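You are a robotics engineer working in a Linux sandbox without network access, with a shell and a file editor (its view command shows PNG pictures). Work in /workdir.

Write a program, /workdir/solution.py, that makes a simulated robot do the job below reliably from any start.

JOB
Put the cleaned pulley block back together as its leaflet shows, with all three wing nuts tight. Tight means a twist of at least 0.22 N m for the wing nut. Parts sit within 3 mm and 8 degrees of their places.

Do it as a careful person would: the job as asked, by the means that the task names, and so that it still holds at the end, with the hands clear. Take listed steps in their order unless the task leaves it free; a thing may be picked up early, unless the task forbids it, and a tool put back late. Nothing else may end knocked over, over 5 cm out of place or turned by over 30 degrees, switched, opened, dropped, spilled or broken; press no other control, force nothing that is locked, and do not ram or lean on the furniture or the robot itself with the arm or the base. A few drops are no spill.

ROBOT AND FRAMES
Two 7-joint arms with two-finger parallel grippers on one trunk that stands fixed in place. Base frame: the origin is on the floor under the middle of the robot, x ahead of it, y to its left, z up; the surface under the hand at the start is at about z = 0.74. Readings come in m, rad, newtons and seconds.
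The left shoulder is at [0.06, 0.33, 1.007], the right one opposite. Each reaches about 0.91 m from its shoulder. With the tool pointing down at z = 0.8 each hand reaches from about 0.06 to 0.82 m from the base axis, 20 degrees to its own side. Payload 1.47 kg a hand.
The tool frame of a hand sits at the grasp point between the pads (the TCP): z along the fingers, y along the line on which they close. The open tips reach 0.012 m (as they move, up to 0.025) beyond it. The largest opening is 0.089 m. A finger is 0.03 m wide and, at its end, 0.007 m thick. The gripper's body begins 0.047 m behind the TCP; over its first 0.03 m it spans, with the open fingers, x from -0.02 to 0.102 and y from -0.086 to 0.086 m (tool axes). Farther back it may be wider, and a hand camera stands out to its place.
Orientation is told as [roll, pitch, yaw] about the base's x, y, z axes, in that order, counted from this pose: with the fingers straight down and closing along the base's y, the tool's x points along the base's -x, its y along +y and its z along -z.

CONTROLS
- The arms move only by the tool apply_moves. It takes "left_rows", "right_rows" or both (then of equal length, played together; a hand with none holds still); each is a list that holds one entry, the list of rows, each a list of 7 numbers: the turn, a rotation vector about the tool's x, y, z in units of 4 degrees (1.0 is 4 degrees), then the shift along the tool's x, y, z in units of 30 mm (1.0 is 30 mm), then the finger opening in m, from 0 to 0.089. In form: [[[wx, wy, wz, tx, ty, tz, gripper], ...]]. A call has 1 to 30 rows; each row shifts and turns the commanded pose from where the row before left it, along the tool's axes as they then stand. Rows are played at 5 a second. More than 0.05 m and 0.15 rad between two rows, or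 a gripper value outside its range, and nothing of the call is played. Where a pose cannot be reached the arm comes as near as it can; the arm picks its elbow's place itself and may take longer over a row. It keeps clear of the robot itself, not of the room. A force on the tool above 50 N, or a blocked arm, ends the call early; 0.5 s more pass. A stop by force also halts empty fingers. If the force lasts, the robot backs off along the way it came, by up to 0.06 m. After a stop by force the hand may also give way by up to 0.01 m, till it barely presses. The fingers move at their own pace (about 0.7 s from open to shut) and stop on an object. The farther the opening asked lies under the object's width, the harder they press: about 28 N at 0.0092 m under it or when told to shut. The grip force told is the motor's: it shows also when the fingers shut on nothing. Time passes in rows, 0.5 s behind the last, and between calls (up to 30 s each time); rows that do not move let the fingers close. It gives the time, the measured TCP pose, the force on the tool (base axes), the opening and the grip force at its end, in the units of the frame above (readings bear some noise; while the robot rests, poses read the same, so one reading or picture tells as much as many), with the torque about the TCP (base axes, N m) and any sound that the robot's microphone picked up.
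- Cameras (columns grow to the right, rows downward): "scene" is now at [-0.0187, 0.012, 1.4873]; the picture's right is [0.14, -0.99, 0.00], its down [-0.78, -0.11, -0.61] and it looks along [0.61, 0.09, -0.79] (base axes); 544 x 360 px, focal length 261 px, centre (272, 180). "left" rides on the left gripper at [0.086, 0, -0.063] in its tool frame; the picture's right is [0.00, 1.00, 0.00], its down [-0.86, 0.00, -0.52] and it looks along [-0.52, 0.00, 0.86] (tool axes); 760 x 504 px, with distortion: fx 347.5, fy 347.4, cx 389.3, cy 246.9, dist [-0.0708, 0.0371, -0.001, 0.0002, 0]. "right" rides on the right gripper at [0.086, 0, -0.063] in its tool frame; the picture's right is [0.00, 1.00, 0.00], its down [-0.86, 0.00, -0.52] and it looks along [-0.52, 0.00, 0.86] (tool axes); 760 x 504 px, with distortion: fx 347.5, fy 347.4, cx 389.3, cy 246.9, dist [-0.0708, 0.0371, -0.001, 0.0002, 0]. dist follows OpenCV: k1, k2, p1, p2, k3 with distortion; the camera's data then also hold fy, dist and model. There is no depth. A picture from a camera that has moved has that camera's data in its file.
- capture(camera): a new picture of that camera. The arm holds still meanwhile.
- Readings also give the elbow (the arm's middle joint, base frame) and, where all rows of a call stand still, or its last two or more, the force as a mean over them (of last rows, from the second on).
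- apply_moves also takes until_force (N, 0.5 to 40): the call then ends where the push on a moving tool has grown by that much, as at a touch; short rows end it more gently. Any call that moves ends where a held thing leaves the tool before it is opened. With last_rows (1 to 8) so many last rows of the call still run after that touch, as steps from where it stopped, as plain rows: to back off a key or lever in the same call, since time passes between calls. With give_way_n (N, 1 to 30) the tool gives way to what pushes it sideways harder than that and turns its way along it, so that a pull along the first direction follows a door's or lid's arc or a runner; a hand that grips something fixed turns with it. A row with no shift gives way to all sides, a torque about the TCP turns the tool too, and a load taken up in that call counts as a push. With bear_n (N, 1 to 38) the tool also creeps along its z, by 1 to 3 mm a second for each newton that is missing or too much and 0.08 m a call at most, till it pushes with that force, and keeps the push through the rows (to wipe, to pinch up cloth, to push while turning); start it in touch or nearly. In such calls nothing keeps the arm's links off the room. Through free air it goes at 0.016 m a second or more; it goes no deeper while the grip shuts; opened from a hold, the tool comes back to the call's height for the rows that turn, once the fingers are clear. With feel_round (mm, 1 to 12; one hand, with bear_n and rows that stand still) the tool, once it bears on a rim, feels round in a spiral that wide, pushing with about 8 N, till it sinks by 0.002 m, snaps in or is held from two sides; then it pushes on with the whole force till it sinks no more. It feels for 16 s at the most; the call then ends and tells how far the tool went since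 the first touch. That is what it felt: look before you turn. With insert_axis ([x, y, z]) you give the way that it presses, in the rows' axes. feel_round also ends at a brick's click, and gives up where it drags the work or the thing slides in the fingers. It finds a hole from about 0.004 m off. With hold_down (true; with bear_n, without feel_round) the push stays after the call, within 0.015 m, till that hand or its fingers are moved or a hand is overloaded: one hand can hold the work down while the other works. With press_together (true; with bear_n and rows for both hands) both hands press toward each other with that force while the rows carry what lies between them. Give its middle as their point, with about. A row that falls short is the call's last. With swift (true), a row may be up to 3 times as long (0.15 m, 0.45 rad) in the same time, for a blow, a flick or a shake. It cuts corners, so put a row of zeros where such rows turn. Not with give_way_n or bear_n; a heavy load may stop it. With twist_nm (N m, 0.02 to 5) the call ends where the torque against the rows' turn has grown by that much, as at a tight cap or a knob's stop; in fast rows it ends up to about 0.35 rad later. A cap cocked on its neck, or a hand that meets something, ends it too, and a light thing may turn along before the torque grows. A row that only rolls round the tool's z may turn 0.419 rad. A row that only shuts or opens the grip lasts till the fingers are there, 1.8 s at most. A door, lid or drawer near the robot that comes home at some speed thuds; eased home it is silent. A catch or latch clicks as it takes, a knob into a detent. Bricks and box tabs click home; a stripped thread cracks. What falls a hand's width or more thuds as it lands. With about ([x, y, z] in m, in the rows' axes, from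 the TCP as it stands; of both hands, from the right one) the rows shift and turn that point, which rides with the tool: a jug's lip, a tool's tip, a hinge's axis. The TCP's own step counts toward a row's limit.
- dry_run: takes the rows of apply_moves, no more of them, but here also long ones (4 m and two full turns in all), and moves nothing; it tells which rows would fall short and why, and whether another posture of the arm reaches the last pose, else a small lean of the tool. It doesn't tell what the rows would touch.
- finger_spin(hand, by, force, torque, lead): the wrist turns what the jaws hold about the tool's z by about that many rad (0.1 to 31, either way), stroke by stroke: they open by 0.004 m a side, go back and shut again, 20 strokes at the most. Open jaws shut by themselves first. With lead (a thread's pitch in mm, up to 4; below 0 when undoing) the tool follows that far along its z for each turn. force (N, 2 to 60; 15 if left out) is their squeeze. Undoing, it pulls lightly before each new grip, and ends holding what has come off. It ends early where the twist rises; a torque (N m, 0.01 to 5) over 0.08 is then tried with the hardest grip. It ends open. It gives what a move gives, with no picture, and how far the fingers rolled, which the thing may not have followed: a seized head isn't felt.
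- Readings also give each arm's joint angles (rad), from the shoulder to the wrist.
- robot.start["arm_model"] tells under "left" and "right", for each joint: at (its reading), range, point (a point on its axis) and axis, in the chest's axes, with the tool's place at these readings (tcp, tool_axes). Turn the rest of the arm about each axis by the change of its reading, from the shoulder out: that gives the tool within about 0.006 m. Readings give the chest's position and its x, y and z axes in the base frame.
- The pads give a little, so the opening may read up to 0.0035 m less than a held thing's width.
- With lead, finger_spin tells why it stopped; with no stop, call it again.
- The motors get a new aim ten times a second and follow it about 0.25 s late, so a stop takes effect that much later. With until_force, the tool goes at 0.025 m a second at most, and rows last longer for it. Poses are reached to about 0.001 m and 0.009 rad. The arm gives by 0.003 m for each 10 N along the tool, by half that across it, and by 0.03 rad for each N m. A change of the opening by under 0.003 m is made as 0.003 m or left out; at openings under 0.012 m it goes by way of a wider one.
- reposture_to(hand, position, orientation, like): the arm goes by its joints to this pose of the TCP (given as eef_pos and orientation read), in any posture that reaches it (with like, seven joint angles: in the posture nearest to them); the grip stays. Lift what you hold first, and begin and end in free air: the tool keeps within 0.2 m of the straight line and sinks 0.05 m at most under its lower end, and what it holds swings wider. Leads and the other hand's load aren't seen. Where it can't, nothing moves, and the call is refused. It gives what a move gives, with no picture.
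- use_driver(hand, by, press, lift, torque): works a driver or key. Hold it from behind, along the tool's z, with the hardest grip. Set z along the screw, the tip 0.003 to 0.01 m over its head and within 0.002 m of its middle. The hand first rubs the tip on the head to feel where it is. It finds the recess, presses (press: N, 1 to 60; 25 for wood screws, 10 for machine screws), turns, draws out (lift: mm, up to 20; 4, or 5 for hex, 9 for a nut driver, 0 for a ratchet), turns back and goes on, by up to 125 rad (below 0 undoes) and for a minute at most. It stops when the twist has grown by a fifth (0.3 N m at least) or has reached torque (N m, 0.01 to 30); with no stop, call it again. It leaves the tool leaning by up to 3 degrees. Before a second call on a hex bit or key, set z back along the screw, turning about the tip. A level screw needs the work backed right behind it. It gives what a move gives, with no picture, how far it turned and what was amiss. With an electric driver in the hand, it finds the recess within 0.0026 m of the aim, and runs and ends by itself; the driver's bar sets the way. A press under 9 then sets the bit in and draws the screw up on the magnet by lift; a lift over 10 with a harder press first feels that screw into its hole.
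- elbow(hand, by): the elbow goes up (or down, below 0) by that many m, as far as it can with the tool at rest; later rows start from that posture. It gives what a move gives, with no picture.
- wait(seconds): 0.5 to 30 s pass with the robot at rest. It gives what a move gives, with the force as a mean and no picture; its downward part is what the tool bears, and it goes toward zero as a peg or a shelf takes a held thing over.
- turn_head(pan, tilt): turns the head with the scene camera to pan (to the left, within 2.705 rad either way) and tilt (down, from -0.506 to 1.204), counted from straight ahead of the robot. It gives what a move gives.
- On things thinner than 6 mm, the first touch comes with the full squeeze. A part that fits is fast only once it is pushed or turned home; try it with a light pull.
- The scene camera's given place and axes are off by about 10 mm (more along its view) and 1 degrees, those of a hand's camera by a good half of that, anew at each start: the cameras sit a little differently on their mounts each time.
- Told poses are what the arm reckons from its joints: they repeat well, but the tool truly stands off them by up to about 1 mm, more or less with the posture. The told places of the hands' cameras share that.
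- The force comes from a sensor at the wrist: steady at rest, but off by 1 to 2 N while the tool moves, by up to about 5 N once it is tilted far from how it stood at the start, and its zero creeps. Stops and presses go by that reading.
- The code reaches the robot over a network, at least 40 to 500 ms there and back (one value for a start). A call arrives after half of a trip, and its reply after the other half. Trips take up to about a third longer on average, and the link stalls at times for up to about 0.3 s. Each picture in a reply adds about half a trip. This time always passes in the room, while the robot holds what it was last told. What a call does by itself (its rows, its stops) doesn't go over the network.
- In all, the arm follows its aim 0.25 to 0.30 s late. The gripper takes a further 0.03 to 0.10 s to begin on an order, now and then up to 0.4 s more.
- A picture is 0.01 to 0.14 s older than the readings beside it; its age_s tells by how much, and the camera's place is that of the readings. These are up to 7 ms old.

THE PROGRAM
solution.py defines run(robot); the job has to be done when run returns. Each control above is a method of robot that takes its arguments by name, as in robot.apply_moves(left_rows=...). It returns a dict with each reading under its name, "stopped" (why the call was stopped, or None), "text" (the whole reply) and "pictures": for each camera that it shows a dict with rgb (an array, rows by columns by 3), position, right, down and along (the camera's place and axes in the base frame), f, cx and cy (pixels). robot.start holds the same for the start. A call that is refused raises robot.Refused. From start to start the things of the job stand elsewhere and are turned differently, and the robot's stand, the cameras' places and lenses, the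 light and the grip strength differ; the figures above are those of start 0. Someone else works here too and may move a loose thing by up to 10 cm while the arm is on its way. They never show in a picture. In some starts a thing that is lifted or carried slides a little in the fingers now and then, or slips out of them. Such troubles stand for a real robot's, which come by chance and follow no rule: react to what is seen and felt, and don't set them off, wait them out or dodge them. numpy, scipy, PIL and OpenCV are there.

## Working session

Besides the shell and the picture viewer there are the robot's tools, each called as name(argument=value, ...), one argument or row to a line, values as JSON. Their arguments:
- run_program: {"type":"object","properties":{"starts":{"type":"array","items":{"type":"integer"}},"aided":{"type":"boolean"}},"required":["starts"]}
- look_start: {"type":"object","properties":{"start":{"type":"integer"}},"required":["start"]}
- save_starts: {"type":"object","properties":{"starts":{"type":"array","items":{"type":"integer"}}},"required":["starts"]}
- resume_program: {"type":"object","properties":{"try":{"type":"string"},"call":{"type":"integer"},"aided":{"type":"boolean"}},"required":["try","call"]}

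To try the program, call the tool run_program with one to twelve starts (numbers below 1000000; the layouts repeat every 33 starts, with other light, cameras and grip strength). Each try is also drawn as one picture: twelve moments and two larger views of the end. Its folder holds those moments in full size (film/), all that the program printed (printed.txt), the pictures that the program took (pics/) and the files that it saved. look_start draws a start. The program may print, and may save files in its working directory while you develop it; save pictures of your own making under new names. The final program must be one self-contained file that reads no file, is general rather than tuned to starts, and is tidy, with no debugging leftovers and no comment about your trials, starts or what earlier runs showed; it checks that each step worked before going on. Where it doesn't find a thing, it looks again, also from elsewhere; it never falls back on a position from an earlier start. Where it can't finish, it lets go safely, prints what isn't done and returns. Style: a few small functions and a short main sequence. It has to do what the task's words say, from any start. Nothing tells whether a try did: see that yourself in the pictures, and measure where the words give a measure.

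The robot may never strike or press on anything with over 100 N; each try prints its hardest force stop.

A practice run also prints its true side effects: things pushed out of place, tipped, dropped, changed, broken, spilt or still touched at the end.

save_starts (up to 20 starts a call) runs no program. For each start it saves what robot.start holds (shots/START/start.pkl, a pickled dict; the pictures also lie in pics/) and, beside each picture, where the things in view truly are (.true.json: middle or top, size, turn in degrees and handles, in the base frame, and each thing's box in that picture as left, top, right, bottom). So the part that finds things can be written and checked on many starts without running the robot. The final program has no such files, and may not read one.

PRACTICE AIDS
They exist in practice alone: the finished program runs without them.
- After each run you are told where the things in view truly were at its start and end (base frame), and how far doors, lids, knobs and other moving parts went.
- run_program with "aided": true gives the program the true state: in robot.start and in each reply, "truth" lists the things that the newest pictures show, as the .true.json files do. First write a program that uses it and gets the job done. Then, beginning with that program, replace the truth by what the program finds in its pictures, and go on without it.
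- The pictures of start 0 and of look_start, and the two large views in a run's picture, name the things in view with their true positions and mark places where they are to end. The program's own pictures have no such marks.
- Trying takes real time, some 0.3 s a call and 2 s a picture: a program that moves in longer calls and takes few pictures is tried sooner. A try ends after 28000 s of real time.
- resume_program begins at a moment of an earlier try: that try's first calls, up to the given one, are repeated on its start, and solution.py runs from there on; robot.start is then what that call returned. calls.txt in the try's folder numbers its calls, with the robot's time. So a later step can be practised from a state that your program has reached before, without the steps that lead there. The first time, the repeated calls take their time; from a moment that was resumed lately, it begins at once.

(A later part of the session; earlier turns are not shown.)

```bash
cd /workdir && sed -n 292,350p src/e_job.py; cat src/f_main.py; cat src/d_bench.py
```

```text
        return min(plans, key=lambda plan: plan[0])[1:]

    def pick(self, arm, thing, hold):
        kind, hand = thing.kind, arm.within_turn(hold.hand(thing.pose))
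        arm.opening = kind.width + (0.03 if kind is CHEEK else 0.012)
        self.misses += 1
        self.travel(arm, raised(hand, 0.045 if kind is CHEEK else 0.03))
        still = match(arm.view(), kind, thing.pose, (arm.opening - kind.width) / 3, 0.05)
        LOG("hover", kind.name, kind.fallen, arm.side, np.degrees(hold.lean), np.degrees(hold.offset[3]), round(still.score, 2), mm(still.pose - thing.pose))
        if still.score < 0.35 and not kind.fallen:
            raise Trouble(f"the {kind.name} has been moved")
        flat = thing.pose[2] + kind.tips <= TABLE
        if arm.feel(raised(hand, -3 * MM * flat), 6, 0.012 if flat else 0.024):
            LOG("touch", mm(arm.measured() - hand))
            if arm.place[2] > hand[2] + 4 * MM:
                raise Trouble(f"the fingers have met something over the {kind.name}")
            if kind is not WASHER:
                arm.move(raised(arm.pose, tip_depth(kind.width) - tip_depth(arm.width) + 0.5 * MM))
        arm.grip(0)
        hold.settle(arm.measured(), thing.pose)
        if kind.fallen and not hold.can_right():
            hold.width = max(arm.width, 0.01)
        arm.hold = hold
        self.bench.remove(thing)
        LOG("gripped", arm.width, mm(arm.measured() - hand))
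        if not arm.holds():
            raise Trouble(f"the jaws have not closed on the {kind.name}")
        self.misses = 0

    def release(self, arm):
        arm.grip(arm.width + 0.008)
        arm.hold = None
        arm.move(arm.above(arm.pose))

    def put_down(self, arm, poses):
        """Sets the held part down at the one of these poses that suits the wrist best."""
        hold = arm.hold
        hand = arm.handiest([hold.hand(pose) for pose in poses])
        tipped = abs(hand[4] - arm.pose[4]) > 0.1
        upright = np.r_[hand[:2], TRAVEL_HEIGHT, hand[3], 0]
        if tipped:
            self.travel(arm, upright)
        (self.travel if tipped else self.carry)(arm, raised(hand, 0.02))
        arm.feel(raised(hand, hold.kind.lowered_to), 4)
        pose = hold.part(arm.measured())
        LOG("put down", hold.kind.name, arm.stopped is not None, mm(pose))
        self.bench.enter(left_at(hold.kind, pose))
        self.release(arm)
        if tipped:
            arm.move(upright)

    def set_aside(self, arm):
        """Puts the held part down on a clear spot where an upright hand reaches it."""
        hold, flipped = arm.hold, arm.hold.kind is FLIPPED_HOOK
        near = np.r_[0.47, np.clip(arm.place[1], -0.12, 0.28)]
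        yaw = arm.facing(near) - arm.sign * np.pi / 2 * (hold.lean > 0.5 or flipped)
        wrist = turn_z(-hold.offset[3]) @ [0.1 * np.sin(hold.lean), 0, 0]
        hand_room = np.outer([0.5, 1], [-0.11, 0, 0] if flipped else wrist)
        points = np.vstack([in_space(hold.kind.edges[::4, :2]), hand_room])


def run(robot):
    job = Job(robot)
    steps = [("look the table over", job.survey), ("set up the cheek plate", job.set_up_block)]
    steps += [(f"put on the {entry[0].name}", job.fit, *entry) for entry in LEAFLET]
    for pin, name in PIN_NAMES.items():
        steps += [(f"start the wing nut on the {name} pin", job.start_nut, pin),
                  (f"tighten the wing nut on the {name} pin", job.screw_down, pin)]
    steps += [(f"retighten the wing nut on the {name} pin", job.screw_down, pin)
              for pin, name in PIN_NAMES.items()]
    try:
        while steps:
            job.persist(*steps[0][1:])
            steps.pop(0)
        print("The pulley block is together and its three wing nuts are tight.")
    except (Trouble, robot.Refused) as trouble:
        print(f"Stopped: {trouble}. Not done: {'; '.join(step[0] for step in steps)}.")
    job.withdraw()


# ---------------------------------------------------------------- the bench

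CELL = 2 * MM
RACK_PITCH = 55 * MM
RACK_BOARD = Kind("board of the washers' rack", "wood",
                  [([(x, y, 1) for x in (-53, 53) for y in (-16, 16)], 0, 5)])
WORK_SITE = np.array([0.44, 0.0])
DRAG = 0.075
XS, YS = np.arange(0.14, 1.0, CELL), np.arange(-0.6, 0.8, CELL)
GRID = level_grid(XS, YS, TABLE + 0.01)
COLOURS = ("red", "yellow", "grey", "black")
BODY = np.array([(x, side * y, z) for side in (1, 0, -1) for x, y, z in (
    (0.02, 0.075, -0.05), (-0.02, 0.075, -0.05), (0.07, 0.05, -0.05), (0.11, 0.03, -0.05),
    (0.11, 0.03, -0.09), (-0.05, 0.03, -0.1), (0.06, 0.06, -0.2), (-0.06, 0.06, -0.2))])


def cells(points):
    return np.round((points[..., :2] - [XS[0], YS[0]]) / CELL).astype(np.int32)


def gap_at(gaps, points):
    column, row = np.moveaxis(cells(points).clip(0, [len(XS) - 1, len(YS) - 1]), -1, 0)
    return gaps[row, column]


def within(radius, point):
    return np.linalg.norm(GRID[..., :2] - point[:2], axis=2) < radius


def disc(radius):
    return cv2.getStructuringElement(cv2.MORPH_ELLIPSE, (2 * round(radius / CELL) + 1,) * 2)


def thick(mask, radius):
    """The parts of a mask that a disc fits into."""
    return cv2.morphologyEx(mask.astype(np.uint8), cv2.MORPH_OPEN, disc(radius)) > 0


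def core(patch, room=0.0):
    """A point well inside a patch of cells, where there is as much room as can be."""
    depth = cv2.GaussianBlur(distance_transform_edt(binary_fill_holes(patch)), (0, 0), 1) * CELL
    merit = (depth > MM) * (depth.clip(max=5 * MM) + 0.01 * depth + 1.5 * room)
    return GRID[np.unravel_index(merit.argmax(), patch.shape)]


def footprint(thing, margin):
    mask = np.zeros((len(YS), len(XS)), np.uint8)
    for xy, _ in thing.kind.outlines:
        cv2.fillConvexPoly(mask, cells(placed(in_space(xy), thing.pose)), 1)
    return cv2.dilate(mask, disc(margin)) > 0


def recognise(view):
    """The parts that show well in a view."""
    clear, *layers = view.sample(GRID, "clear", *COLOURS)
    steep = within(1.25 * (view.eye[2] - TABLE), view.eye)
    masks, things = (np.array(layers) > 0.55) & (clear > 0.99), []
    for colour, mask in zip(COLOURS, masks.astype(np.uint8)):
        mask = cv2.morphologyEx(mask, cv2.MORPH_CLOSE, np.ones((3, 3)))
        count, labels, stats, centres = cv2.connectedComponentsWithStats(mask)
        for i in range(1, count):
            column, row = np.round(centres[i]).astype(int)
            area = stats[i, cv2.CC_STAT_AREA] * CELL ** 2
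            kinds = [k for k in KINDS if k.colour == colour and 0.4 < area / k.area < 3]
            if not kinds or not steep[row, column]:
                continue
            blob = (labels == i).astype(np.uint8)
            around = cv2.dilate(blob, disc(6 * MM)) > cv2.dilate(blob, disc(2 * MM))
            if masks[:3].any(0)[around].mean() > 0.45 or clear[around].mean() < 0.8:
                continue
            fits = [match(view, k, np.r_[view.slide(GRID[row, column], k.lies_at + k.top)[:2],
                                         k.lies_at, 0], max(0.008, 0.6 * k.radius)) for k in kinds]
            fits = [fit for fit in fits if fit.score > fit.kind.sure and plausible(view, fit)]
            things += sorted(fits, key=lambda thing: thing.score)[-1:]
    return things


class Bench:
    """What is known of the table: loose parts, emptied racks, the block, and where it is bare."""

    def __init__(self):
        self.things, self.racks, self.boards, self.stack = [], [], [], []
        self.block = None
        self.bare = np.zeros((len(YS), len(XS)), bool)
        self.tall_gaps = np.zeros(self.bare.shape)

    def place_of(self, kind, pin, level):
        """The pose that a part has on the block."""
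        spot = placed(np.array([pin * PIN_PITCH, 0, level * MM]), self.block)
        return np.r_[spot, self.block[3] + np.pi * (kind is MIDDLE)]

    def stacked(self):
        return [Thing(step[0], self.place_of(*step)) for step in self.stack]

    def has(self, kind):
        return any(step[0] is kind for step in self.stack)

    def headroom(self):
        """The height over the table at which a part passes over the block."""
        return 0.082 if self.has(NUT) else 0.072

    def chart(self, view):
        """Adds the bare wood that a view shows; whatever large patch is left counts as tall."""
        clear, *colours = view.sample(GRID, "clear", *COLOURS)
        wood = (clear > 0.99) & (np.max(colours, axis=0) < 0.45)
        wood = thick(wood, 4 * MM)
        self.bare |= wood
        self.things = [thing for thing in self.things if not wood[footprint(thing, 0)].all()]
        self.tall_gaps = distance_transform_edt(~(thick(~self.bare, 0.04) & (XS > 0.4))) * CELL

    def note(self, view):
        """Takes in a view; of several sightings at one place the best and steepest counts."""
        view = view.without(self.stacked())
        self.chart(view)
        for thing in recognise(view):
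            thing.score -= 0.2 * apart(thing.pose, view.eye)
            if all(thing.score > rival.score for rival in self.near(thing)):
                self.enter(thing)
        washers = [thing.pose for thing in self.loose(WASHER) if self.on_rack(thing)]
        for a, b in combinations(washers, 2):
            if abs(apart(a, b) - RACK_PITCH) < 5 * MM:
                pose = np.r_[(a + b)[:2] / 2, TABLE, np.arctan2(*(a - b)[1::-1])]
                self.boards = [board for board in self.boards if apart(board.pose, pose) > 0.03]
                self.boards.append(Thing(RACK_BOARD, pose))

    def loose(self, kind):
        return [thing for thing in self.things if thing.kind.upright is kind]

    def unexplained(self, view, colour=None):
        """The view with all masked that was there before or is known (and of this colour)."""
        known, unknown = self.things + self.racks + self.stacked(), self.gaps(np.inf) == 0
        return view.without(known, GRID[unknown], colour)

    def odd_patch(self, view, kind, near):
        """The largest unexplained patch of a part's colour near a place, or None."""
        view = self.unexplained(view, kind.colour)
        clear, layer, grey = view.sample(GRID, "clear", kind.colour, "grey")
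        shows = (clear > 0.99) & (layer > 0.7) & within(0.12, near)
        if kind is SPACER:  # shadows and bores are dark as well
            shows &= (grey > 0.15) & ~np.any([footprint(thing, 0) for thing in self.things], axis=0)
        patches, _ = label(thick(~thick(~shows, 8 * MM), 2 * MM))
        areas = np.bincount(patches.ravel(), patches.ravel() > 0) * CELL ** 2
        return patches == areas.argmax() if areas.max() > 0.15 * kind.area else None

    def way_out(self, patch):
        """The yaw along which a patch gets clear of all else soonest, and nearer to the hands."""
        gaps, points = self.gaps(TABLE).clip(max=0.025), GRID[patch]
        return max(np.radians(np.arange(0, 360, 15)), key=lambda yaw: gap_at(
            gaps, points + np.outer([0.01, 0.03, 0.05, DRAG], heading(yaw))[:, None]).mean()
            - 0.03 * apart(points[0] + DRAG * heading(yaw), WORK_SITE))

    def near(self, thing):
        return [other for other in self.things if apart(other.pose, thing.pose)
                < max(0.015, min(other.kind.width, thing.kind.width) / 2)]

    def enter(self, thing):
        self.things = [other for other in self.things if other not in self.near(thing)] + [thing]

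    def forget(self, thing):
        self.things = [other for other in self.things if other is not thing]

    def on_rack(self, thing):
        emptied = sum(rack.kind is thing.kind for rack in self.racks)
        return thing.pose[2] > TABLE and emptied < (3 if thing.kind is WASHER else 1)

    def remove(self, thing):
        self.forget(thing)
        self.bare |= footprint(thing, 8 * MM)
        if self.on_rack(thing):
            self.racks.append(Thing(thing.kind, raised(thing.pose, -thing.kind.top)))

    def clears(self, pose, opening):
        """Whether a hand at pose keeps off the block and the leaflets, which lean back."""
        tips = list(product((-0.014, 0.014), np.array([1, 0, -1]) * (opening / 2 + 0.01), [0.025]))
        points = on_tool(np.vstack([BODY, tips]), pose)
        low = [point for point in points[:len(BODY)] if point[2] < TABLE + 0.07]
        if self.stack and any(apart(point, self.place_of(PINS, pin, 0)) < 0.055
                              for point in low for pin in (-1, 0, 1)):
            return False
        points[:, 0] -= 0.4 * (points[:, 2] - TABLE)
        return ((gap_at(self.tall_gaps, points) > 0.004) | (points[:, 2] > TABLE + 0.29)).all()

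    def gaps(self, floor, ignored=None):
        """The distance of each cell from whatever is unknown or stands higher than floor."""
        known, free = self.things + self.racks + self.stacked(), self.bare.copy()
        for thing in known:
            free |= footprint(thing, 0.014)
        for thing in known + self.boards:
            if thing is not ignored and thing.pose[2] + thing.kind.top > floor:
                free &= ~footprint(thing, 0)
        return distance_transform_edt(free) * CELL

    def high_ground(self):
        """The cells on and next to what stands high on the block."""
        high = [thing for thing in self.stacked() if thing.pose[2] + thing.kind.top > TABLE + 0.025]
        return sum((footprint(thing, 8 * MM) for thing in high), np.zeros(self.bare.shape)) > 0

    def free_spots(self, points, yaws, near):
        """Poses near a place, first those at which points have the most bare table around them."""
        gaps, span = self.gaps(TABLE), np.arange(-0.14, 0.141, 0.01)
        spots = np.array(list(product(near[0] + span, near[1] + span, [TABLE], yaws)))
        return sorted(spots, key=lambda spot: 0.05 * apart(spot, near)
                      - min(gap_at(gaps, placed(points, spot)).min(), 0.06))
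```

```bash
cd /workdir && cat src/c_arm.py; cat lib.py dev_res.py dev_full.py; cat lg rng
```

```text
# ---------------------------------------------------------------- the arms

DOWNWARD = np.diag([-1.0, 1.0, -1.0])
CAMERA = np.array([0.086, 0.0, -0.063])
CAMERA_AXES = np.array([[0, 1, 0], [-0.8557, 0, -0.5174], [-0.5174, 0, 0.8557]])
WIDE_OPEN = 0.088
FINGER_HALF_WIDTH = 0.011
TRAVEL_HEIGHT = 0.86
GIVE_PER_NEWTON = 0.45 * MM


def tool_axes(pose):
    return Rotation.from_euler("yz", [pose[4], pose[3]]).as_matrix() @ DOWNWARD


def on_tool(points, pose):
    return points @ tool_axes(pose).T + pose[:3]


def tip_depth(opening):
    """How far the fingertips reach beyond the TCP; they swing on an arc."""
    return np.sqrt(0.0595 ** 2 - (opening / 2 - 0.0078) ** 2) - 0.034


def eased(start, goal, step=0.045):
    """Poses along a straight way, one a row, that start and end slowly."""
    change = goal - start
    size = max(np.linalg.norm(change[:3]) / step, np.abs(change[3:]).sum() / 0.135)
    shares = np.r_[0.3, 0.7, np.ones(max(int(size), 1) - 1), 0.7, 0.3]
    return start + np.outer(np.cumsum(shares) / shares.sum(), change)


class Arm:
    """An arm with its gripper and camera.

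    Its pose is (x, y, z, yaw, lean) of the TCP; a lean turns the tool about the line on which the
    jaws close and lifts the camera. Yaw is not wrapped, as the wrist can't turn all the way round.
    """

    def __init__(self, robot, side):
        self.robot, self.side = robot, side
        self.sign = 1 if side == "left" else -1
        self.shoulder = np.array(robot.start["chest position"]) + [0.06, 0.33 * self.sign, 0]
        self.mount, self.bias, self.opening = np.zeros(6), np.zeros(3), WIDE_OPEN
        self.hold = None
        self.read(robot.start)
        self.pose = np.r_[self.place, self.facing(self.place) + self.sign * self.joints[6], 0]
        self.adopt_reading()

    def read(self, reply):
        self.axes = Rotation.from_euler("xyz", reply[f"{self.side}_orientation"]).as_matrix()
        self.axes = self.axes @ DOWNWARD
        self.place = reply[f"{self.side}_eef_pos"] + self.bias
        self.width = reply[f"{self.side}_grip_width"]
        self.squeeze = reply[f"{self.side}_grip_force"]
        self.force = np.array(reply[f"{self.side}_force"])
        self.moment = np.array(reply[f"{self.side}_moment"])
        self.joints = np.array(reply[f"{self.side}_joint angles"])
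        self.stopped = reply.get("stopped")

    def measured(self):
        yaw = np.arctan2(-self.axes[0, 1], self.axes[1, 1])
        lean = np.arctan2(self.axes[2, 0], -self.axes[2, 2])
        return np.r_[self.place, self.pose[3] + wrap(yaw - self.pose[3]), lean]

    def adopt_reading(self):
        self.pose, self.aim_axes = self.measured(), self.axes

    def facing(self, pose):
        """The yaw at which the wrist is in the middle of its range."""
        return np.arctan2(*(pose[:2] - self.shoulder[:2])[::-1]) + self.sign * np.pi

    def within_turn(self, pose):
        return np.r_[pose[:3], self.facing(pose) + wrap(pose[3] - self.facing(pose)), pose[4]]

    def handiest(self, poses):
        """Of these poses, the one that turns the wrist least."""
        return min(map(self.within_turn, poses), key=lambda pose: abs(pose[3] - self.facing(pose)))

    def reaches(self, pose):
        along = tool_axes(pose)[:, 2]
        flange = pose[:3] - 0.2467 * along - self.shoulder
        depth = flange @ along
        stretch = np.hypot(np.sqrt(flange @ flange - depth ** 2) - 0.076, depth)
        return 0.24 < stretch < 0.643 and abs(pose[3] - self.facing(pose)) < np.radians(164)

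    def above(self, pose):
        """The pose at travel height, drawn in as far as the arm's reach demands."""
        high = raised(pose, max(TRAVEL_HEIGHT - pose[2], 0))
        inward = np.r_[heading(self.facing(pose)), 0, 0]
        drawn = (high + inward * by for by in np.arange(0, 0.06, 0.005))
        return next(filter(self.reaches, drawn), high)

    def rows(self, poses):
        """The rows that lead through poses; what is too much for one row is left to the next."""
        rows, place, axes = [], self.pose[:3], self.aim_axes
        for pose in poses:
            turn = Rotation.from_matrix(axes.T @ tool_axes(pose)).as_rotvec()
            if np.hypot(*turn[:2]) > 0.03:
                turn /= max(np.linalg.norm(turn) / 0.149, 1)
            shift = (pose[:3] - place) / max(np.linalg.norm(pose[:3] - place) / 0.0499, 1)
            rows.append(np.r_[turn / np.radians(4), axes.T @ shift / 0.03, self.opening].tolist())
            place, axes = place + shift, axes @ Rotation.from_rotvec(turn).as_matrix()
        return rows

    def play(self, poses, **options):
        """Goes through poses, one a row, and keeps track of the pose that the arm aims at."""
        for part in np.split(poses, range(30, len(poses), 30)):
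            way = np.vstack([self.pose, part])
            self.read(self.robot.apply_moves(**{f"{self.side}_rows": [self.rows(part)]}, **options))
            self.pose = way[-1]
            if self.stopped:
                way = np.linspace(way[:-1], way[1:], 100).reshape(-1, 5)
                off = (way - self.measured()) * [1, 1, 1, 0.05, 0.05]
                self.pose = way[np.argmin(np.linalg.norm(off, axis=1))]
            self.aim_axes = tool_axes(self.pose)
            askew = Rotation.from_matrix(self.axes @ self.aim_axes.T).as_rotvec()
            off = self.place - self.pose[:3]
            if np.linalg.norm(askew) > 0.03 or np.linalg.norm(off) > 0.004:
                self.adopt_reading()
            elif not self.stopped and np.array_equal(part[-1], poses[-1]):
                self.pose = self.pose + 0.3 * np.r_[off, 0, 0]
                self.aim_axes = Rotation.from_rotvec(0.3 * askew).as_matrix() @ self.aim_axes
            if self.stopped or np.linalg.norm(off) > 0.03:
                return

    def follow(self, poses):
        """Goes through poses in free air and makes sure of the last."""
        self.play(poses)
        if not self.stopped and 2 * MM < np.linalg.norm(self.place - poses[-1][:3]) < 0.05:
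            self.play(eased(self.pose, poses[-1]))
        if self.stopped or np.linalg.norm(self.place - poses[-1][:3]) > 4 * MM:
            raise Trouble(f"the {self.side} arm has not got where it was sent")

    def move(self, *goals):
        self.follow(np.vstack([eased(a, b) for a, b in zip((self.pose, *goals), goals)
                               if b is goals[-1] or not np.allclose(a, b)] + [goals[-1]]))

    def untangle(self):
        """Brings elbow and wrist back to their usual posture, if they have wandered off."""
        if (np.abs(self.joints[[1, 2, 4, 6]]) > [1.5, 1.0, 1.7, 3.0]).any():
            high = raised(self.pose, max(0.95 - self.pose[2], 0))
            goal = np.r_[high[:3].clip(max=[0.5, 0.45, 2]), 0, 0]
            facing = self.facing(goal)
            goal[3] = np.clip(high[3], facing - 2.2, facing + 2.2)
            self.play(eased(self.pose, self.above(self.pose)))
            self.play(eased(self.pose, np.r_[goal[:3], self.pose[3:]]))
            like = [np.pi - self.sign * facing, 0, 0, 2.1, 0, 1, self.sign * (goal[3] - facing)]
            with suppress(self.robot.Refused):
                self.read(self.robot.reposture_to(hand=self.side, position=goal[:3].tolist(),
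                                                  orientation=[0, 0, wrap(goal[3])], like=like))
                self.pose = goal
            self.adopt_reading()

    def feel(self, goal, force, speed=0.015):
        """Moves slowly toward goal; tells whether the tool has touched something on the way."""
        count = int(np.linalg.norm(goal[:3] - self.pose[:3]) / (0.2 * speed)) + 1
        self.play(np.linspace(self.pose, goal, count + 1)[1:], until_force=force)
        return bool(self.stopped)

    def feel_round(self, force):
        """Bears down and feels round for the hole that the held part has missed."""
        self.play(np.array([self.pose] * 5), bear_n=force, feel_round=3,
                  insert_axis=(-self.axes[2]).tolist())
        self.ease_off()

    def twist(self, yaw, sink=0.0, step=0.4, **options):
        """Turns the upright tool to yaw; tells whether something has stopped it."""
        goal = np.r_[raised(self.pose[:3], -sink), yaw, 0]
        count = int(abs(yaw - self.pose[3]) / step) + 1
        self.play(np.linspace(self.pose, goal, count + 1)[1:], **options)
        return bool(self.stopped)

    def ease_off(self):
        """Stops bearing down."""
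        relaxed = raised(self.pose, max(self.force[2], 0) * GIVE_PER_NEWTON)
        self.play(np.linspace(self.pose, relaxed, 4)[1:])
        self.adopt_reading()

    def grip(self, opening):
        self.opening = float(np.clip(opening, 0, WIDE_OPEN))
        self.play(np.array([self.pose] * 2))

    def holds(self):
        return bool(self.hold) and self.squeeze > 5 and abs(self.width - self.hold.width) < 3.5 * MM

    def view(self, picture=None, slack=2 * MM):
        """A picture of the hand's camera, with the fingers masked."""
        picture = picture or self.robot.capture(camera=self.side)["pictures"][self.side]
        view = View(picture, self.mount)
        error = view.told_eye - view.told_axes @ CAMERA_AXES @ CAMERA - self.place
        self.bias, self.place = self.bias + 0.3 * error, self.place + 0.3 * error
        inner, tip = self.width / 2 - slack, tip_depth(self.width) + slack
        for side in (1, -1):
            finger = [(x, side * y, z) for x in (-0.014 - slack, 0.014 + slack) for y, z in (
                (inner, tip), (inner + 0.008 + 2 * slack, tip), (inner, -0.05),
                (inner + 0.045, -0.04))]
            view.hide(on_tool(np.array(finger), self.measured()))
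        return view
"""dev loader"""
import glob,pickle,json,time,sys,os
_log=[print]
def LOG(*a): _log[0](*a)
for _f in sorted(glob.glob('/workdir/src/*.py')): exec(compile(open(_f).read(),_f,'exec'))
np.set_printoptions(precision=2,suppress=True,linewidth=200)
NM={'red pinned cheek plate':CHEEK,'grooved sheave':SHEAVE,'brass bush':BUSH,'tall black spacer':SPACER,'short silver collar':COLLAR,'yellow hook':HOOK,'grey middle plate':MIDDLE,'red cover plate':COVER,'wide washer':WASHER,'wing nut':NUT}
def truth_things(s):
    T={}
    for c in('scene','left','right'):
        for t in json.load(open(f'/workdir/shots/{s}/pics/000_{c}.true.json'))['things']: T[(t['name'],*t['centre'])]=t
    out=[]
    for t in T.values():
        k=NM[t['name']];yaw=np.radians(t['yaw']);p=np.r_[t['centre'][:2],k.lies_at,yaw]
        if k is HOOK: p[:3]+=heading(yaw)*0.0335;p[3]=yaw+np.pi
        if k is MIDDLE: p[:3]-=heading(yaw)*0.0315
        if k is WASHER: p[3]=yaw+np.pi/2
        out.append(Thing(k,p,1))
    return out
class Spy:
    def __init__(s,robot):
        s.robot=robot;s.start=robot.start;s.Refused=robot.Refused;s.n=0;s.f=open('log.txt','w');s.pics=open('pics.pkl','wb');s.np=0;s.last=robot.start;_log[0]=s.say
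    def say(s,*a): print(f'[{s.n}]',*a,file=s.f,flush=True)
    def __getattr__(s,name):
        fn=getattr(s.robot,name)
        def call(**kw):
            s.n+=1;r=fn(**kw)
            if name=='capture':
                p=dict(r['pictures'][kw['camera']]);p['png']=cv2.imencode('.png',p.pop('rgb')[...,::-1])[1];p.update(hand=kw['camera'],n=s.n,read={k:v for k,v in s.last.items() if k not in('pictures','truth')},truth=r.get('truth'))
                pickle.dump(p,s.pics);s.pics.flush();s.say('   pic',s.np);s.np+=1
            elif name!='dry_run':
                s.last=r;h='left' if 'left_rows' in kw or kw.get('hand')=='left' else 'right'
                rows=kw.get(h+'_rows');o={k:v for k,v in kw.items() if 'rows' not in k}
                s.say('   ',name[:5],h[0],len(rows[0]) if rows else '',o or '',r[h+'_eef_pos'],np.degrees(r[h+'_orientation']).round(1).tolist(),'F',r[h+'_force'],'M',r[h+'_moment'],'w',r[h+'_grip_width'],r[h+'_grip_force'],'q',np.round(r[h+'_joint angles'],2).tolist(),'t',r['time_s'],(r["stopped"] or "")[:75],*[f'{k}={v}' for k,v in r.items() if 'sound' in k or 'microph' in k or 'heard' in k])
            return r
        return call
def pics(run):
    out=[];f=open((glob.glob(f'/workdir/runs/{run}/pics.pkl')+glob.glob(f'/workdir/runs/{run}*/pics.pkl'))[0],'rb')
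    while True:
        try: p=pickle.load(f)
        except EOFError: return out
        out.append(p)
def rgb(p):
    if 'rgb' not in p: p['rgb']=cv2.imdecode(p['png'],1)[...,::-1].copy()
    return p['rgb']
def sheet(ims,cols,out='/workdir/v/a.png',scale=1):
    ims=[cv2.resize(i,None,fx=scale,fy=scale,interpolation=cv2.INTER_AREA) for i in ims]
    while len(ims)%cols: ims.append(np.zeros_like(ims[0]))
    cv2.imwrite(out,np.vstack([np.hstack(ims[i:i+cols]) for i in range(0,len(ims),cols)])[...,::-1])
def overlay(im,v,kind,pose,size=300,h=30):
    pts,_=kind.rim(turn_z(-pose[3])@(v.eye-pose[:3]));uv=v.project(placed(pts,pose));c=np.round(uv.mean(0)).astype(int)
    h=int(max(h,np.abs(uv-c).max()+8));sc=size/2/h
    im=cv2.warpAffine(im,np.array([[sc,0,-(c[0]-h)*sc],[0,sc,-(c[1]-h)*sc]]),(size,size),flags=cv2.INTER_CUBIC)
    for q in (uv-c+h)*sc: cv2.circle(im,tuple(np.round(q).astype(int)),1,(0,255,0),-1)
    return im
def mm(p): return np.round(np.r_[p[:3]*1e3,np.degrees(p[3:])],2)
class Fake:
    def __init__(s,start): s.start=start
def mkview(p,mount=np.zeros(6),slack=8*MM):
    rgb(p);a=Arm(Fake(p['read']),p['hand']);a.mount=mount;return a.view(p,slack)

class _P(pickle.Pickler):
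    def persistent_id(s,o):
        if isinstance(o,Kind): return ('fallen' if o.fallen else 'kind',[k for k,v in globals().items() if v is o.upright and k.isupper()][0])
        if isinstance(o,Spy): return ('robot',)
def save_state(job,spy,tag=''):
    import zlib,io
    os.makedirs('st',exist_ok=True);f=io.BytesIO();tg=job.bench.tall_gaps;job.bench.tall_gaps=None;c=job.__dict__.pop('carry',None);_P(f).dump(job);job.bench.tall_gaps=tg
    if c: job.carry=c
    open(f'st/{spy.n}.pkl','wb').write(zlib.compress(f.getvalue()));spy.say('STATE',tag,'t',spy.last['time_s'])
def load_state(spy,run,n):
    import zlib,io
    class U(pickle.Unpickler):
        def persistent_load(s,p): return globals()[p[1]] if p[0]=='kind' else FALLEN[globals()[p[1]]] if p[0]=='fallen' else spy
    job=U(io.BytesIO(zlib.decompress(open((glob.glob(f'/workdir/runs/{run}/st/{n}.pkl')+glob.glob(f'/workdir/runs/{run}*/st/{n}.pkl'))[0],'rb').read()))).load()
    B=job.bench;tall=cv2.morphologyEx((~B.bare).astype(np.uint8),cv2.MORPH_OPEN,disc(0.04))>0
    B.tall_gaps=distance_transform_edt(~(tall&(XS>0.4)))*CELL
    if spy: spy.n=n
    B.__dict__.setdefault('boards',[])
    job.__dict__.setdefault('may_be_on',False);job.__dict__.setdefault('nuts',{});job.__dict__.setdefault('misses',0);job.robot=spy
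    return job

def inject(arm,spy,poses,k,job=None):
    """dev: opens the jaws from row k of a way, as a slip would"""
    poses=poses[:k+3]
    while len(poses)>30:
        n=len(poses)-20;arm.play(poses[:n]);poses=poses[n:];k-=n
    rows=arm.rows(poses)
    for r in rows[k:]: r[6]=min(arm.hold.width+0.012,0.088)
    arm.read(spy.apply_moves(**{arm.side+'_rows':[rows]}));arm.adopt_reading();arm.grip(0)
    LOG('INJECTED',arm.hold.kind.name,mm(arm.pose))
    raise Trouble('injected')

def truth_of(spy,name):
    return [(t['name'],t['centre'],t.get('tilt')) for t in spy.last.get('truth') or [] if name in t['name']]
def slippery(job,spy,rng,p=0.6,late=0.7,kinds=None):
    """dev: drops parts on the way to the block"""
    carry=job.carry;seen={}
    def wrapped(arm,goal):
        to_block=job.bench.stack and apart(goal,job.bench.block)<0.1 and goal[2]>0.82
        key=len(job.bench.stack)
        if to_block and key not in seen and (kinds is None or arm.hold.kind in kinds):
            seen[key]=1
            if rng.random()<p:
                def follow(poses):
                    del arm.follow
                    d=np.linalg.norm(poses[:,:2]-goal[:2],axis=1)
                    at=rng.uniform(0,0.11) if rng.random()<late else rng.uniform(0.1,max(d[0],0.11))
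                    k=max(min(int(np.argmax(d<at+0.025)),len(poses)-4),2)
                    try: inject(arm,spy,poses,k)
                    finally: save_state(job,spy,'dropped')
                arm.follow=follow
        carry(arm,goal)
    return wrapped

def resumed(spy):
    """dev: the saved state that belongs to the moment at which this try begins"""
    import re
    t=spy.start['time_s']
    if t==0: return None
    for f in sorted(glob.glob('/workdir/runs/*/log.txt'))[::-1]:
        txt=open(f).read()
        for n,tt in re.findall(r'\[(\d+)\] STATE .* t ([\d.]+)',txt):
            if abs(float(tt)-t)<3:
                job=load_state(spy,f.split('/')[-2],int(n))
                if all(np.linalg.norm(a.place-spy.start[a.side+'_eef_pos'])<0.003 for a in job.arms):
                    spy.say('resumed',f,n);return job
    raise Exception('no state')
def flow(job,spy,steps=99,screw=False):
    B=job.bench
    try:
        if not B.stack:
            job.survey();job.persist(job.set_up_block);save_state(job,spy,'block')
        for step in LEAFLET[len(B.stack)-2:][:steps]:
            job.persist(job.fit,*step);save_state(job,spy,step[0].name);steps-=1
        for pin in (HOOK_PIN,MIDDLE_PIN,TIE_PIN):
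            if steps>0 and pin not in job.nuts:
                job.persist(job.start_nut,pin);save_state(job,spy,'nut');steps-=1
            if screw: job.persist(job.screw_down,pin);save_state(job,spy,'tight')
        if screw:
            for pin in (HOOK_PIN,MIDDLE_PIN,TIE_PIN): job.persist(job.screw_down,pin)
            print([(round(n.twist,2),round(n.height*1e3,1)) for n in job.nuts.values()])
        print('done',len(B.stack))
    except Trouble as t:
        print('FAILED',t,len(B.stack));job.let_go()
    for a in job.arms: job.park(a)
import sys; sys.path.insert(0,'/workdir')
import lib
from lib import *
def run(robot):
    spy=Spy(robot);job=resumed(spy)
    for a in job.arms: a.read(robot.start)
    flow(job,spy,1)
import sys; sys.path.insert(0,'/workdir')
import lib
from lib import *
def run(robot):
    spy=Spy(robot);persist=Job.persist
    def saving(job,step,*d):
        persist(job,step,*d);save_state(job,spy,step.__name__+' '+' '.join(getattr(x,'name',str(x)) for x in d))
        if step.__name__=='screw_down': LOG('NUTS',[(round(float(n.twist),2),round(float(n.height)*1e3,1)) for n in job.nuts.values()])
    Job.persist=saving
    lib.run(spy)
#!/bin/bash
grep -v '^\[[0-9]*\]    ' /workdir/runs/$1*/log.txt
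#!/bin/bash
awk -F'[][]' -v a=$2 -v b=$3 '$2>=a && $2<=b' /workdir/runs/$1/log.txt | grep -v -e '   pic' -e "${4:-locate}" | sed -e 's/ M \[[^]]*\]//' -e 's/    apply//' -e 's/stopped in row \([0-9]*\) ([a-z ]*): /STOP\1 /' -e 's/the force on the tool//' | cut -c1-215; echo
```

```bash
cd /workdir && ./rng 044_start519 167 215 | head -90
```

```text
[167] on hook 0.96 -0.481241071726534
[167] STATE fit hook 1 17 t 379.9
[168]  l 22  [0.4199, 0.4406, 1.021] [0.0, -0.1, 90.2] F [-0.2, 0.2, 0.0] w 0.088 0.0 q [0.08, -0.36, -0.33, 2.23, -0.12, 1.26, -1.76] t 385.2 
[169]  r 22  [0.3831, -0.0039, 0.8646] [0.3, 19.8, 178.2] F [-0.1, -0.7, 0.0] w 0.0876 0.1 q [0.74, 0.01, 0.12, 2.42, -0.53, 0.56, 1.33] t 390.3 
[170]  r 4  [0.3822, -0.004, 0.8657] [0.3, 19.8, 178.2] F [0.0, -0.7, -0.3] w 0.0876 0.0 q [0.74, 0.0, 0.12, 2.42, -0.53, 0.56, 1.33] t 391.8 
[171] block right [-0.08 -0.58  0.   -0.52] 0.92 0.73 0.7
[172]  r 18  [0.6693, -0.2454, 0.8661] [0.0, 19.9, -98.3] F [-1.0, -0.2, -0.6] w 0.0876 0.0 q [0.08, 0.55, -0.05, 1.62, 0.46, 0.96, -1.66] t 396.3 
[174]  r 10  [0.6821, -0.1599, 0.8073] [0.2, 0.1, -97.9] F [0.2, -0.8, -0.3] w 0.0716 0.1 q [0.37, 0.77, -0.14, 1.4, 0.12, 0.98, -1.23] t 399.5 
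[175] hover middle plate False right 0.0 0.0 0.99 [0. 0. 0. 0.]
[176]  r 7 {'until_force': 6} [0.6816, -0.1599, 0.7776] [0.1, 0.1, -97.9] F [0.3, -0.6, -0.2] w 0.0716 0.1 q [0.36, 0.82, -0.13, 1.41, 0.12, 0.92, -1.23] t 401.8 
[177]  r 2  [0.6837, -0.1597, 0.782] [0.3, 0.2, -97.9] F [1.4, -0.1, 4.2] w 0.0 21.7 q [0.36, 0.82, -0.13, 1.4, 0.12, 0.93, -1.23] t 403.7 
[177] gripped 0.0 [ 2.75 -0.7   4.74 -0.05  0.17]
[177] TROUBLE the jaws have not closed on the middle plate
[178]  r 2  [0.6839, -0.1592, 0.7825] [-0.2, 0.0, -97.9] F [0.0, -0.9, 5.8] w 0.0076 0.1 q [0.36, 0.82, -0.13, 1.39, 0.12, 0.95, -1.23] t 405.7 
[179]  r 5  [0.6822, -0.1597, 0.8603] [-0.5, 0.0, -97.9] F [0.4, -0.7, -0.5] w 0.008 0.0 q [0.36, 0.71, -0.13, 1.33, 0.1, 1.11, -1.22] t 407.4 
[180]  r 4  [0.6835, -0.1594, 0.8647] [0.0, 0.1, -97.9] F [0.4, -0.3, -0.3] w 0.008 0.0 q [0.36, 0.71, -0.13, 1.34, 0.1, 1.1, -1.22] t 408.9 
[181]  r 10  [0.6725, -0.2442, 0.8662] [0.4, 20.2, -97.3] F [-0.7, -0.4, -0.7] w 0.0884 0.0 q [0.03, 0.56, 0.01, 1.61, 0.42, 0.95, -1.65] t 411.6 
[183]  r 10  [0.6931, -0.161, 0.8068] [0.4, 0.0, -98.0] F [0.9, -0.4, -0.4] w 0.0724 0.1 q [0.35, 0.81, -0.13, 1.33, 0.11, 1.0, -1.23] t 414.8 
[184] hover middle plate False right 0.0 0.0 0.99 [0. 0. 0. 0.]
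[185]  r 7 {'until_force': 6} [0.6936, -0.1607, 0.777] [-0.1, -0.1, -98.1] F [0.4, -0.4, -0.1] w 0.0724 0.0 q [0.35, 0.86, -0.12, 1.33, 0.11, 0.96, -1.23] t 417.1 
[186]  r 2  [0.6951, -0.1601, 0.782] [0.4, 0.1, -98.5] F [0.1, -0.7, 6.8] w 0.0 22.3 q [0.35, 0.85, -0.12, 1.33, 0.11, 0.96, -1.22] t 418.7 
[186] gripped 0.0 [ 2.14  0.18  4.68 -0.18  0.11]
[186] TROUBLE the jaws have not closed on the middle plate
[187]  r 2  [0.695, -0.16, 0.7824] [0.0, 0.1, -98.5] F [0.3, 0.1, 6.2] w 0.008 0.1 q [0.34, 0.86, -0.12, 1.32, 0.11, 0.97, -1.22] t 420.2 
[188]  r 5  [0.6935, -0.1607, 0.8596] [-0.2, 0.0, -98.5] F [0.6, -0.7, -0.5] w 0.008 0.0 q [0.34, 0.76, -0.12, 1.27, 0.09, 1.13, -1.21] t 421.9 
[189]  r 4  [0.6955, -0.1603, 0.8644] [-0.3, -0.1, -98.5] F [0.2, -0.6, -0.3] w 0.008 0.0 q [0.34, 0.76, -0.12, 1.24, 0.09, 1.15, -1.21] t 423.4 
[190]  r 14  [0.683, -0.2456, 0.8665] [0.1, 20.0, -98.1] F [-0.9, -0.5, -0.7] w 0.0876 0.0 q [0.01, 0.59, 0.02, 1.56, 0.4, 0.97, -1.62] t 426.9 
[192]  r 25  [0.7242, -0.1655, 0.8491] [-0.1, 0.1, 150.1] F [0.4, -0.4, -0.5] w 0.0 16.1 q [0.48, 0.93, -0.43, 1.05, 0.36, 1.22, 0.61] t 433.3 
[193]  r 20 {'until_force': 4} [0.7243, -0.1657, 0.7819] [-0.1, 0.1, 150.1] F [0.2, -0.5, 0.2] w 0.0 15.9 q [0.47, 1.01, -0.4, 1.1, 0.38, 1.09, 0.59] t 437.8 STOP19  changed by as much as
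[193] drag [60.  0.] [ 0.19  0.64 12.12  0.12  0.11] [ 0.2 -0.5  0.2]
[194]  r 30 {'bear_n': 5} [0.7515, -0.1154, 0.7709] [0.0, -0.1, 150.1] F [0.5, -0.7, -0.3] w 0.0 15.9 q [0.38, 1.36, -0.35, 0.44, 0.35, 1.36, 0.75] t 443.9 
[194] dragged None [27.39 50.94  1.12  0.11 -0.11] [ 0.5 -0.7 -0.3]
[195]  r 6  [0.7388, -0.1201, 0.8655] [0.1, -0.2, 150.1] F [0.7, -0.5, -0.3] w 0.0 16.1 q [0.42, 1.12, -0.38, 0.64, 0.34, 1.42, 0.72] t 445.7 
[196]  r 16  [0.3818, -0.0022, 0.8666] [-0.2, 20.1, 177.8] F [0.2, -0.7, -0.3] w 0.0876 0.1 q [1.32, 0.0, -0.45, 2.42, -0.53, 0.56, 1.34] t 449.6 
[197] block right [0.33 0.14 0.   0.34] 0.94 0.8 0.87
[198]  r 16  [0.728, -0.1155, 0.8661] [-0.2, 19.8, 179.8] F [-0.1, -0.6, -0.2] w 0.0876 0.0 q [0.6, 0.7, -0.35, 1.49, 0.17, 0.65, 0.26] t 453.7 
[200]  r 10  [0.6957, -0.1326, 0.8663] [0.2, 19.9, -162.9] F [-0.3, -0.4, -0.3] w 0.0876 0.0 q [0.49, 0.56, -0.21, 1.71, 0.19, 0.54, -0.12] t 456.7 
[201] search middle plate [ 751.39 -117.06  740.  ] None 1
[202]  r 15  [0.6851, -0.2432, 0.8662] [0.0, 19.9, -101.8] F [-0.8, -0.2, -0.6] w 0.0876 0.1 q [-0.1, 0.59, 0.17, 1.58, 0.3, 0.92, -1.5] t 462.3 
[204]  r 10  [0.7023, -0.1598, 0.8078] [-0.1, 0.1, -99.8] F [0.8, -0.4, -0.5] w 0.0716 0.1 q [0.25, 0.85, 0.01, 1.26, -0.01, 1.04, -1.14] t 465.6 
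[205] hover middle plate False right 0.0 0.0 0.99 [0. 0. 0. 0.]
[206]  r 7 {'until_force': 6} [0.7021, -0.1597, 0.7777] [-0.1, 0.1, -99.8] F [0.6, -0.4, -0.5] w 0.0716 0.1 q [0.25, 0.89, 0.01, 1.27, -0.01, 0.98, -1.13] t 467.9 
[207]  r 2  [0.7037, -0.1596, 0.7819] [0.3, 0.2, -99.8] F [-0.8, -0.7, 6.0] w 0.0 22.2 q [0.25, 0.88, 0.01, 1.27, -0.01, 0.98, -1.13] t 469.5 
[207] gripped 0.0 [ 1.8  -0.35  4.43  0.15  0.23]
[207] TROUBLE the jaws have not closed on the middle plate
[208]  r 2  [0.7042, -0.16, 0.7825] [0.1, 0.1, -99.8] F [0.7, -0.6, 5.4] w 0.0076 0.0 q [0.25, 0.89, 0.01, 1.26, -0.01, 0.99, -1.14] t 471.0 
[209]  r 5  [0.702, -0.1588, 0.8604] [-0.2, 0.1, -99.8] F [0.9, -0.4, -0.7] w 0.008 0.0 q [0.24, 0.79, 0.02, 1.2, -0.02, 1.15, -1.13] t 472.7 
[210]  r 4  [0.7041, -0.1604, 0.865] [-0.2, 0.1, -99.8] F [0.5, -0.4, -0.6] w 0.008 0.1 q [0.24, 0.79, 0.02, 1.18, -0.02, 1.17, -1.13] t 474.2 
[211]  r 10  [0.6892, -0.244, 0.8663] [-0.1, 19.9, -100.1] F [-0.8, -0.4, -0.9] w 0.088 0.1 q [-0.1, 0.61, 0.18, 1.54, 0.3, 0.94, -1.53] t 476.9 
[213]  r 22  [0.7287, -0.1526, 0.8494] [0.1, -0.1, 164.9] F [0.9, -0.2, -0.4] w 0.0 23.0 q [0.38, 0.95, -0.24, 0.97, 0.21, 1.24, 0.44] t 482.7 
[214]  r 20 {'until_force': 4} [0.7288, -0.1526, 0.7818] [0.1, -0.1, 164.9] F [0.3, -0.5, 0.5] w 0.0 22.3 q [0.38, 1.03, -0.22, 1.03, 0.21, 1.11, 0.43] t 487.1 STOP19  changed by as much as
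[214] drag [75.  0.] [ 0.58 -0.19 12.05 -0.1  -0.11] [ 0.3 -0.5  0.5]
[215]  r 30 {'bear_n': 5} [0.7459, -0.0932, 0.7818] [0.1, 0.4, 164.9] F [1.1, -3.9, 5.2] w 0.0 22.5 q [0.38, 1.36, -0.2, 0.41, 0.19, 1.38, 0.56] t 493.6 
[215] dragged None [17.68 59.21 12.05 -0.1   0.4 ] [ 1.1 -3.9  5.2]
```

```bash
cd /workdir && grep -h -A6 "hover middle" runs/03[79]*/log.txt | grep -E "hover|gripped|touch" | cut -c1-150 | head -60; echo; grep -h -A6 "hover cover" runs/03[79]*/log.txt | grep -E "hover|gripped|touch" | cut -c1-150 | head -60
```

```text
[212] hover middle plate False right 0.0 0.0 0.98 [0. 2. 0. 0.]
[214] gripped 0.0601 [ 1.11 -0.94  0.34  0.18  0.  ]
[221] hover middle plate False right 0.0 0.0 0.99 [0. 0. 0. 0.]
[223] gripped 0.0596 [ 0.55  0.21  0.18 -0.22 -0.11]
[208] hover middle plate False right 0.0 0.0 0.99 [0. 0. 0. 0.]
[210] gripped 0.0595 [ 0.18  0.35 -0.13 -0.04 -0.11]
[216] hover middle plate False right 0.0 0.0 0.99 [0. 0. 0. 0.]
[218] gripped 0.0597 [-0.3  -0.39 -0.39  0.02  0.11]
[234] hover middle plate False right 0.0 0.0 0.99 [0. 0. 0. 0.]
[236] gripped 0.0595 [ 0.59  0.4  -0.04 -0.07  0.11]
[210] hover middle plate False right 0.0 0.0 0.98 [0. 2. 0. 0.]
[212] gripped 0.0596 [ 1.01 -0.33 -0.22 -0.03 -0.11]
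[201] hover middle plate False right 0.0 0.0 0.99 [0. 0. 0. 0.]
[203] gripped 0.0596 [ 0.33 -0.47 -0.24  0.15  0.  ]
[208] hover middle plate False right 0.0 180.0 0.99 [0. 0. 0. 0.]
[210] gripped 0.0596 [ 0.58 -0.35 -0.04  0.04 -0.  ]
[164] hover middle plate False right 0.0 0.0 0.99 [0. 0. 0. 0.]
[166] gripped 0.0595 [0.42 0.57 0.26 0.06 0.11]
[215] hover middle plate False right 0.0 0.0 0.99 [0. 0. 0. 0.]
[217] gripped 0.0595 [-0.46  0.03 -0.76 -0.09 -0.11]
[178] hover middle plate False right 0.0 0.0 0.99 [0. 0. 0. 0.]
[180] gripped 0.0597 [ 0.14 -0.59 -0.28  0.15 -0.11]
[166] hover middle plate False right 0.0 0.0 0.99 [0. 0. 0. 0.]
[168] gripped 0.0597 [-0.06  0.22  0.08  0.12 -0.17]
[166] hover middle plate False right 0.0 0.0 0.99 [0. 0. 0. 0.]
[168] gripped 0.0595 [ 0.38 -0.21  0.23  0.03  0.  ]
[177] hover middle plate False right 0.0 0.0 0.99 [0. 0. 0. 0.]
[179] gripped 0.0595 [ 0.4   0.22  0.31 -0.15  0.  ]
[178] hover middle plate False right 0.0 0.0 0.99 [0. 2. 0. 0.]
[180] gripped 0.0596 [ 0.73 -0.12  0.37  0.14 -0.11]
[178] hover middle plate False right 0.0 0.0 0.99 [0. 0. 0. 0.]
[180] gripped 0.0596 [ 0.25  0.7   0.03 -0.    0.17]
[169] hover middle plate False right 0.0 0.0 0.99 [0. 0. 0. 0.]
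[171] gripped 0.0596 [ 0.68  0.01  0.44 -0.13  0.  ]
[163] hover middle plate False right 0.0 0.0 0.99 [0. 0. 0. 0.]
[165] gripped 0.0597 [ 0.98 -0.61 -0.27  0.01 -0.11]
[166] hover middle plate False right 0.0 0.0 0.99 [0. 0. 0. 0.]
[168] gripped 0.0595 [ 1.04  0.72 -0.03 -0.04 -0.17]
[191] hover middle plate False right 0.0 0.0 0.99 [0. 0. 0. 0.]
[193] gripped 0.0596 [ 0.38 -0.23  0.46  0.12  0.  ]
[220] hover middle plate False left 0.0 0.0 0.99 [0. 0. 0. 0.]
[222] gripped 0.0601 [ 0.29 -1.03  0.22 -0.    0.11]

[321] hover cover plate False right 0.0 180.0 0.97 [0.   1.72 0.   0.  ]
[323] gripped 0.0596 [ 0.22  0.31 -0.73  0.1  -0.17]
[304] hover cover plate False right 14.999999999999998 180.0 0.98 [0. 0. 0. 0.]
[306] gripped 0.0596 [ 0.54 -0.67 -0.26  0.07  0.13]
[311] hover cover plate False right 0.0 180.0 0.97 [0. 0. 0. 0.]
[313] gripped 0.0595 [ 0.15  0.44 -0.58  0.12  0.11]
[304] hover cover plate False right 0.0 180.0 0.97 [0. 0. 0. 0.]
[306] gripped 0.0597 [ 0.28 -0.39  0.92 -0.09  0.11]
[323] hover cover plate False right 0.0 0.0 0.98 [0. 0. 0. 0.]
[325] gripped 0.0595 [-0.63 -0.16 -0.35  0.16  0.  ]
[303] hover cover plate False right 14.999999999999998 0.0 0.98 [0.   1.72 0.   0.  ]
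[305] gripped 0.0596 [-0.17 -0.09  0.09 -0.05  0.07]
[326] hover cover plate False right 25.0 180.0 0.98 [0. 0. 0. 0.]
[328] gripped 0.0596 [ 0.88 -0.4   0.75  0.08 -0.08]
[295] hover cover plate False right 0.0 180.0 0.97 [0. 0. 0. 0.]
[297] gripped 0.0596 [ 0.29  0.42  0.2  -0.03  0.  ]
[260] hover cover plate False right 25.0 180.0 0.98 [0. 0. 0. 0.]
[262] gripped 0.0595 [-0.59  0.68  1.    0.04  0.21]
[312] hover cover plate False right 0.0 180.0 0.96 [0.   1.72 0.   0.  ]
[314] gripped 0.0595 [ 0.21 -0.89 -0.31 -0.09  0.  ]
[275] hover cover plate False right 14.999999999999998 180.0 0.98 [0. 0. 0. 0.]
[277] gripped 0.0597 [-0.12  1.11 -0.45  0.19  0.07]
[251] hover cover plate False right 14.999999999999998 180.0 0.98 [0. 0. 0. 0.]
[253] gripped 0.0597 [-0.37  0.16 -0.92 -0.01  0.18]
[263] hover cover plate False right 0.0 0.0 0.97 [0. 0. 0. 0.]
[265] gripped 0.0595 [ 0.16 -0.69  0.57 -0.13  0.17]
[292] hover cover plate False right 0.0 0.0 0.97 [0. 0. 0. 0.]
[294] gripped 0.0595 [-0.19  0.27  0.56 -0.01  0.17]
[289] hover cover plate False right 0.0 180.0 0.96 [0.   1.72 0.   0.  ]
[291] gripped 0.0596 [ 0.05 -0.88  0.54  0.03  0.11]
[274] hover cover plate False right 0.0 0.0 0.98 [0. 0. 0. 0.]
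[276] gripped 0.0596 [-0.42  0.31 -0.1  -0.02 -0.4 ]
[274] hover cover plate False right 0.0 180.0 0.97 [0. 0. 0. 0.]
[276] gripped 0.0596 [ 0.01 -0.38  0.3   0.11  0.11]
[259] hover cover plate False right 0.0 180.0 0.98 [0. 0. 0. 0.]
[261] gripped 0.0597 [ 0.19 -0.5   0.15  0.17  0.11]
[254] hover cover plate False right 0.0 0.0 0.98 [0. 0. 0. 0.]
[256] gripped 0.0595 [ 0.14 -0.33 -0.63  0.13 -0.11]
[275] hover cover plate False right 0.0 0.0 0.83 [0.   1.72 0.   0.  ]
[277] gripped 0.0595 [-0.32 -0.22  0.74 -0.04 -0.11]
[333] hover cover plate False left 0.0 0.0 0.98 [0. 0. 0. 0.]
[335] gripped 0.0595 [-0.28 -0.63 -0.17 -0.17  0.  ]
[312] hover cover plate False right 25.0 180.0 0.97 [0.   1.72 0.   0.  ]
[314] gripped 0.0596 [-0.22 -0.26 -0.48  0.06  0.1 ]
```

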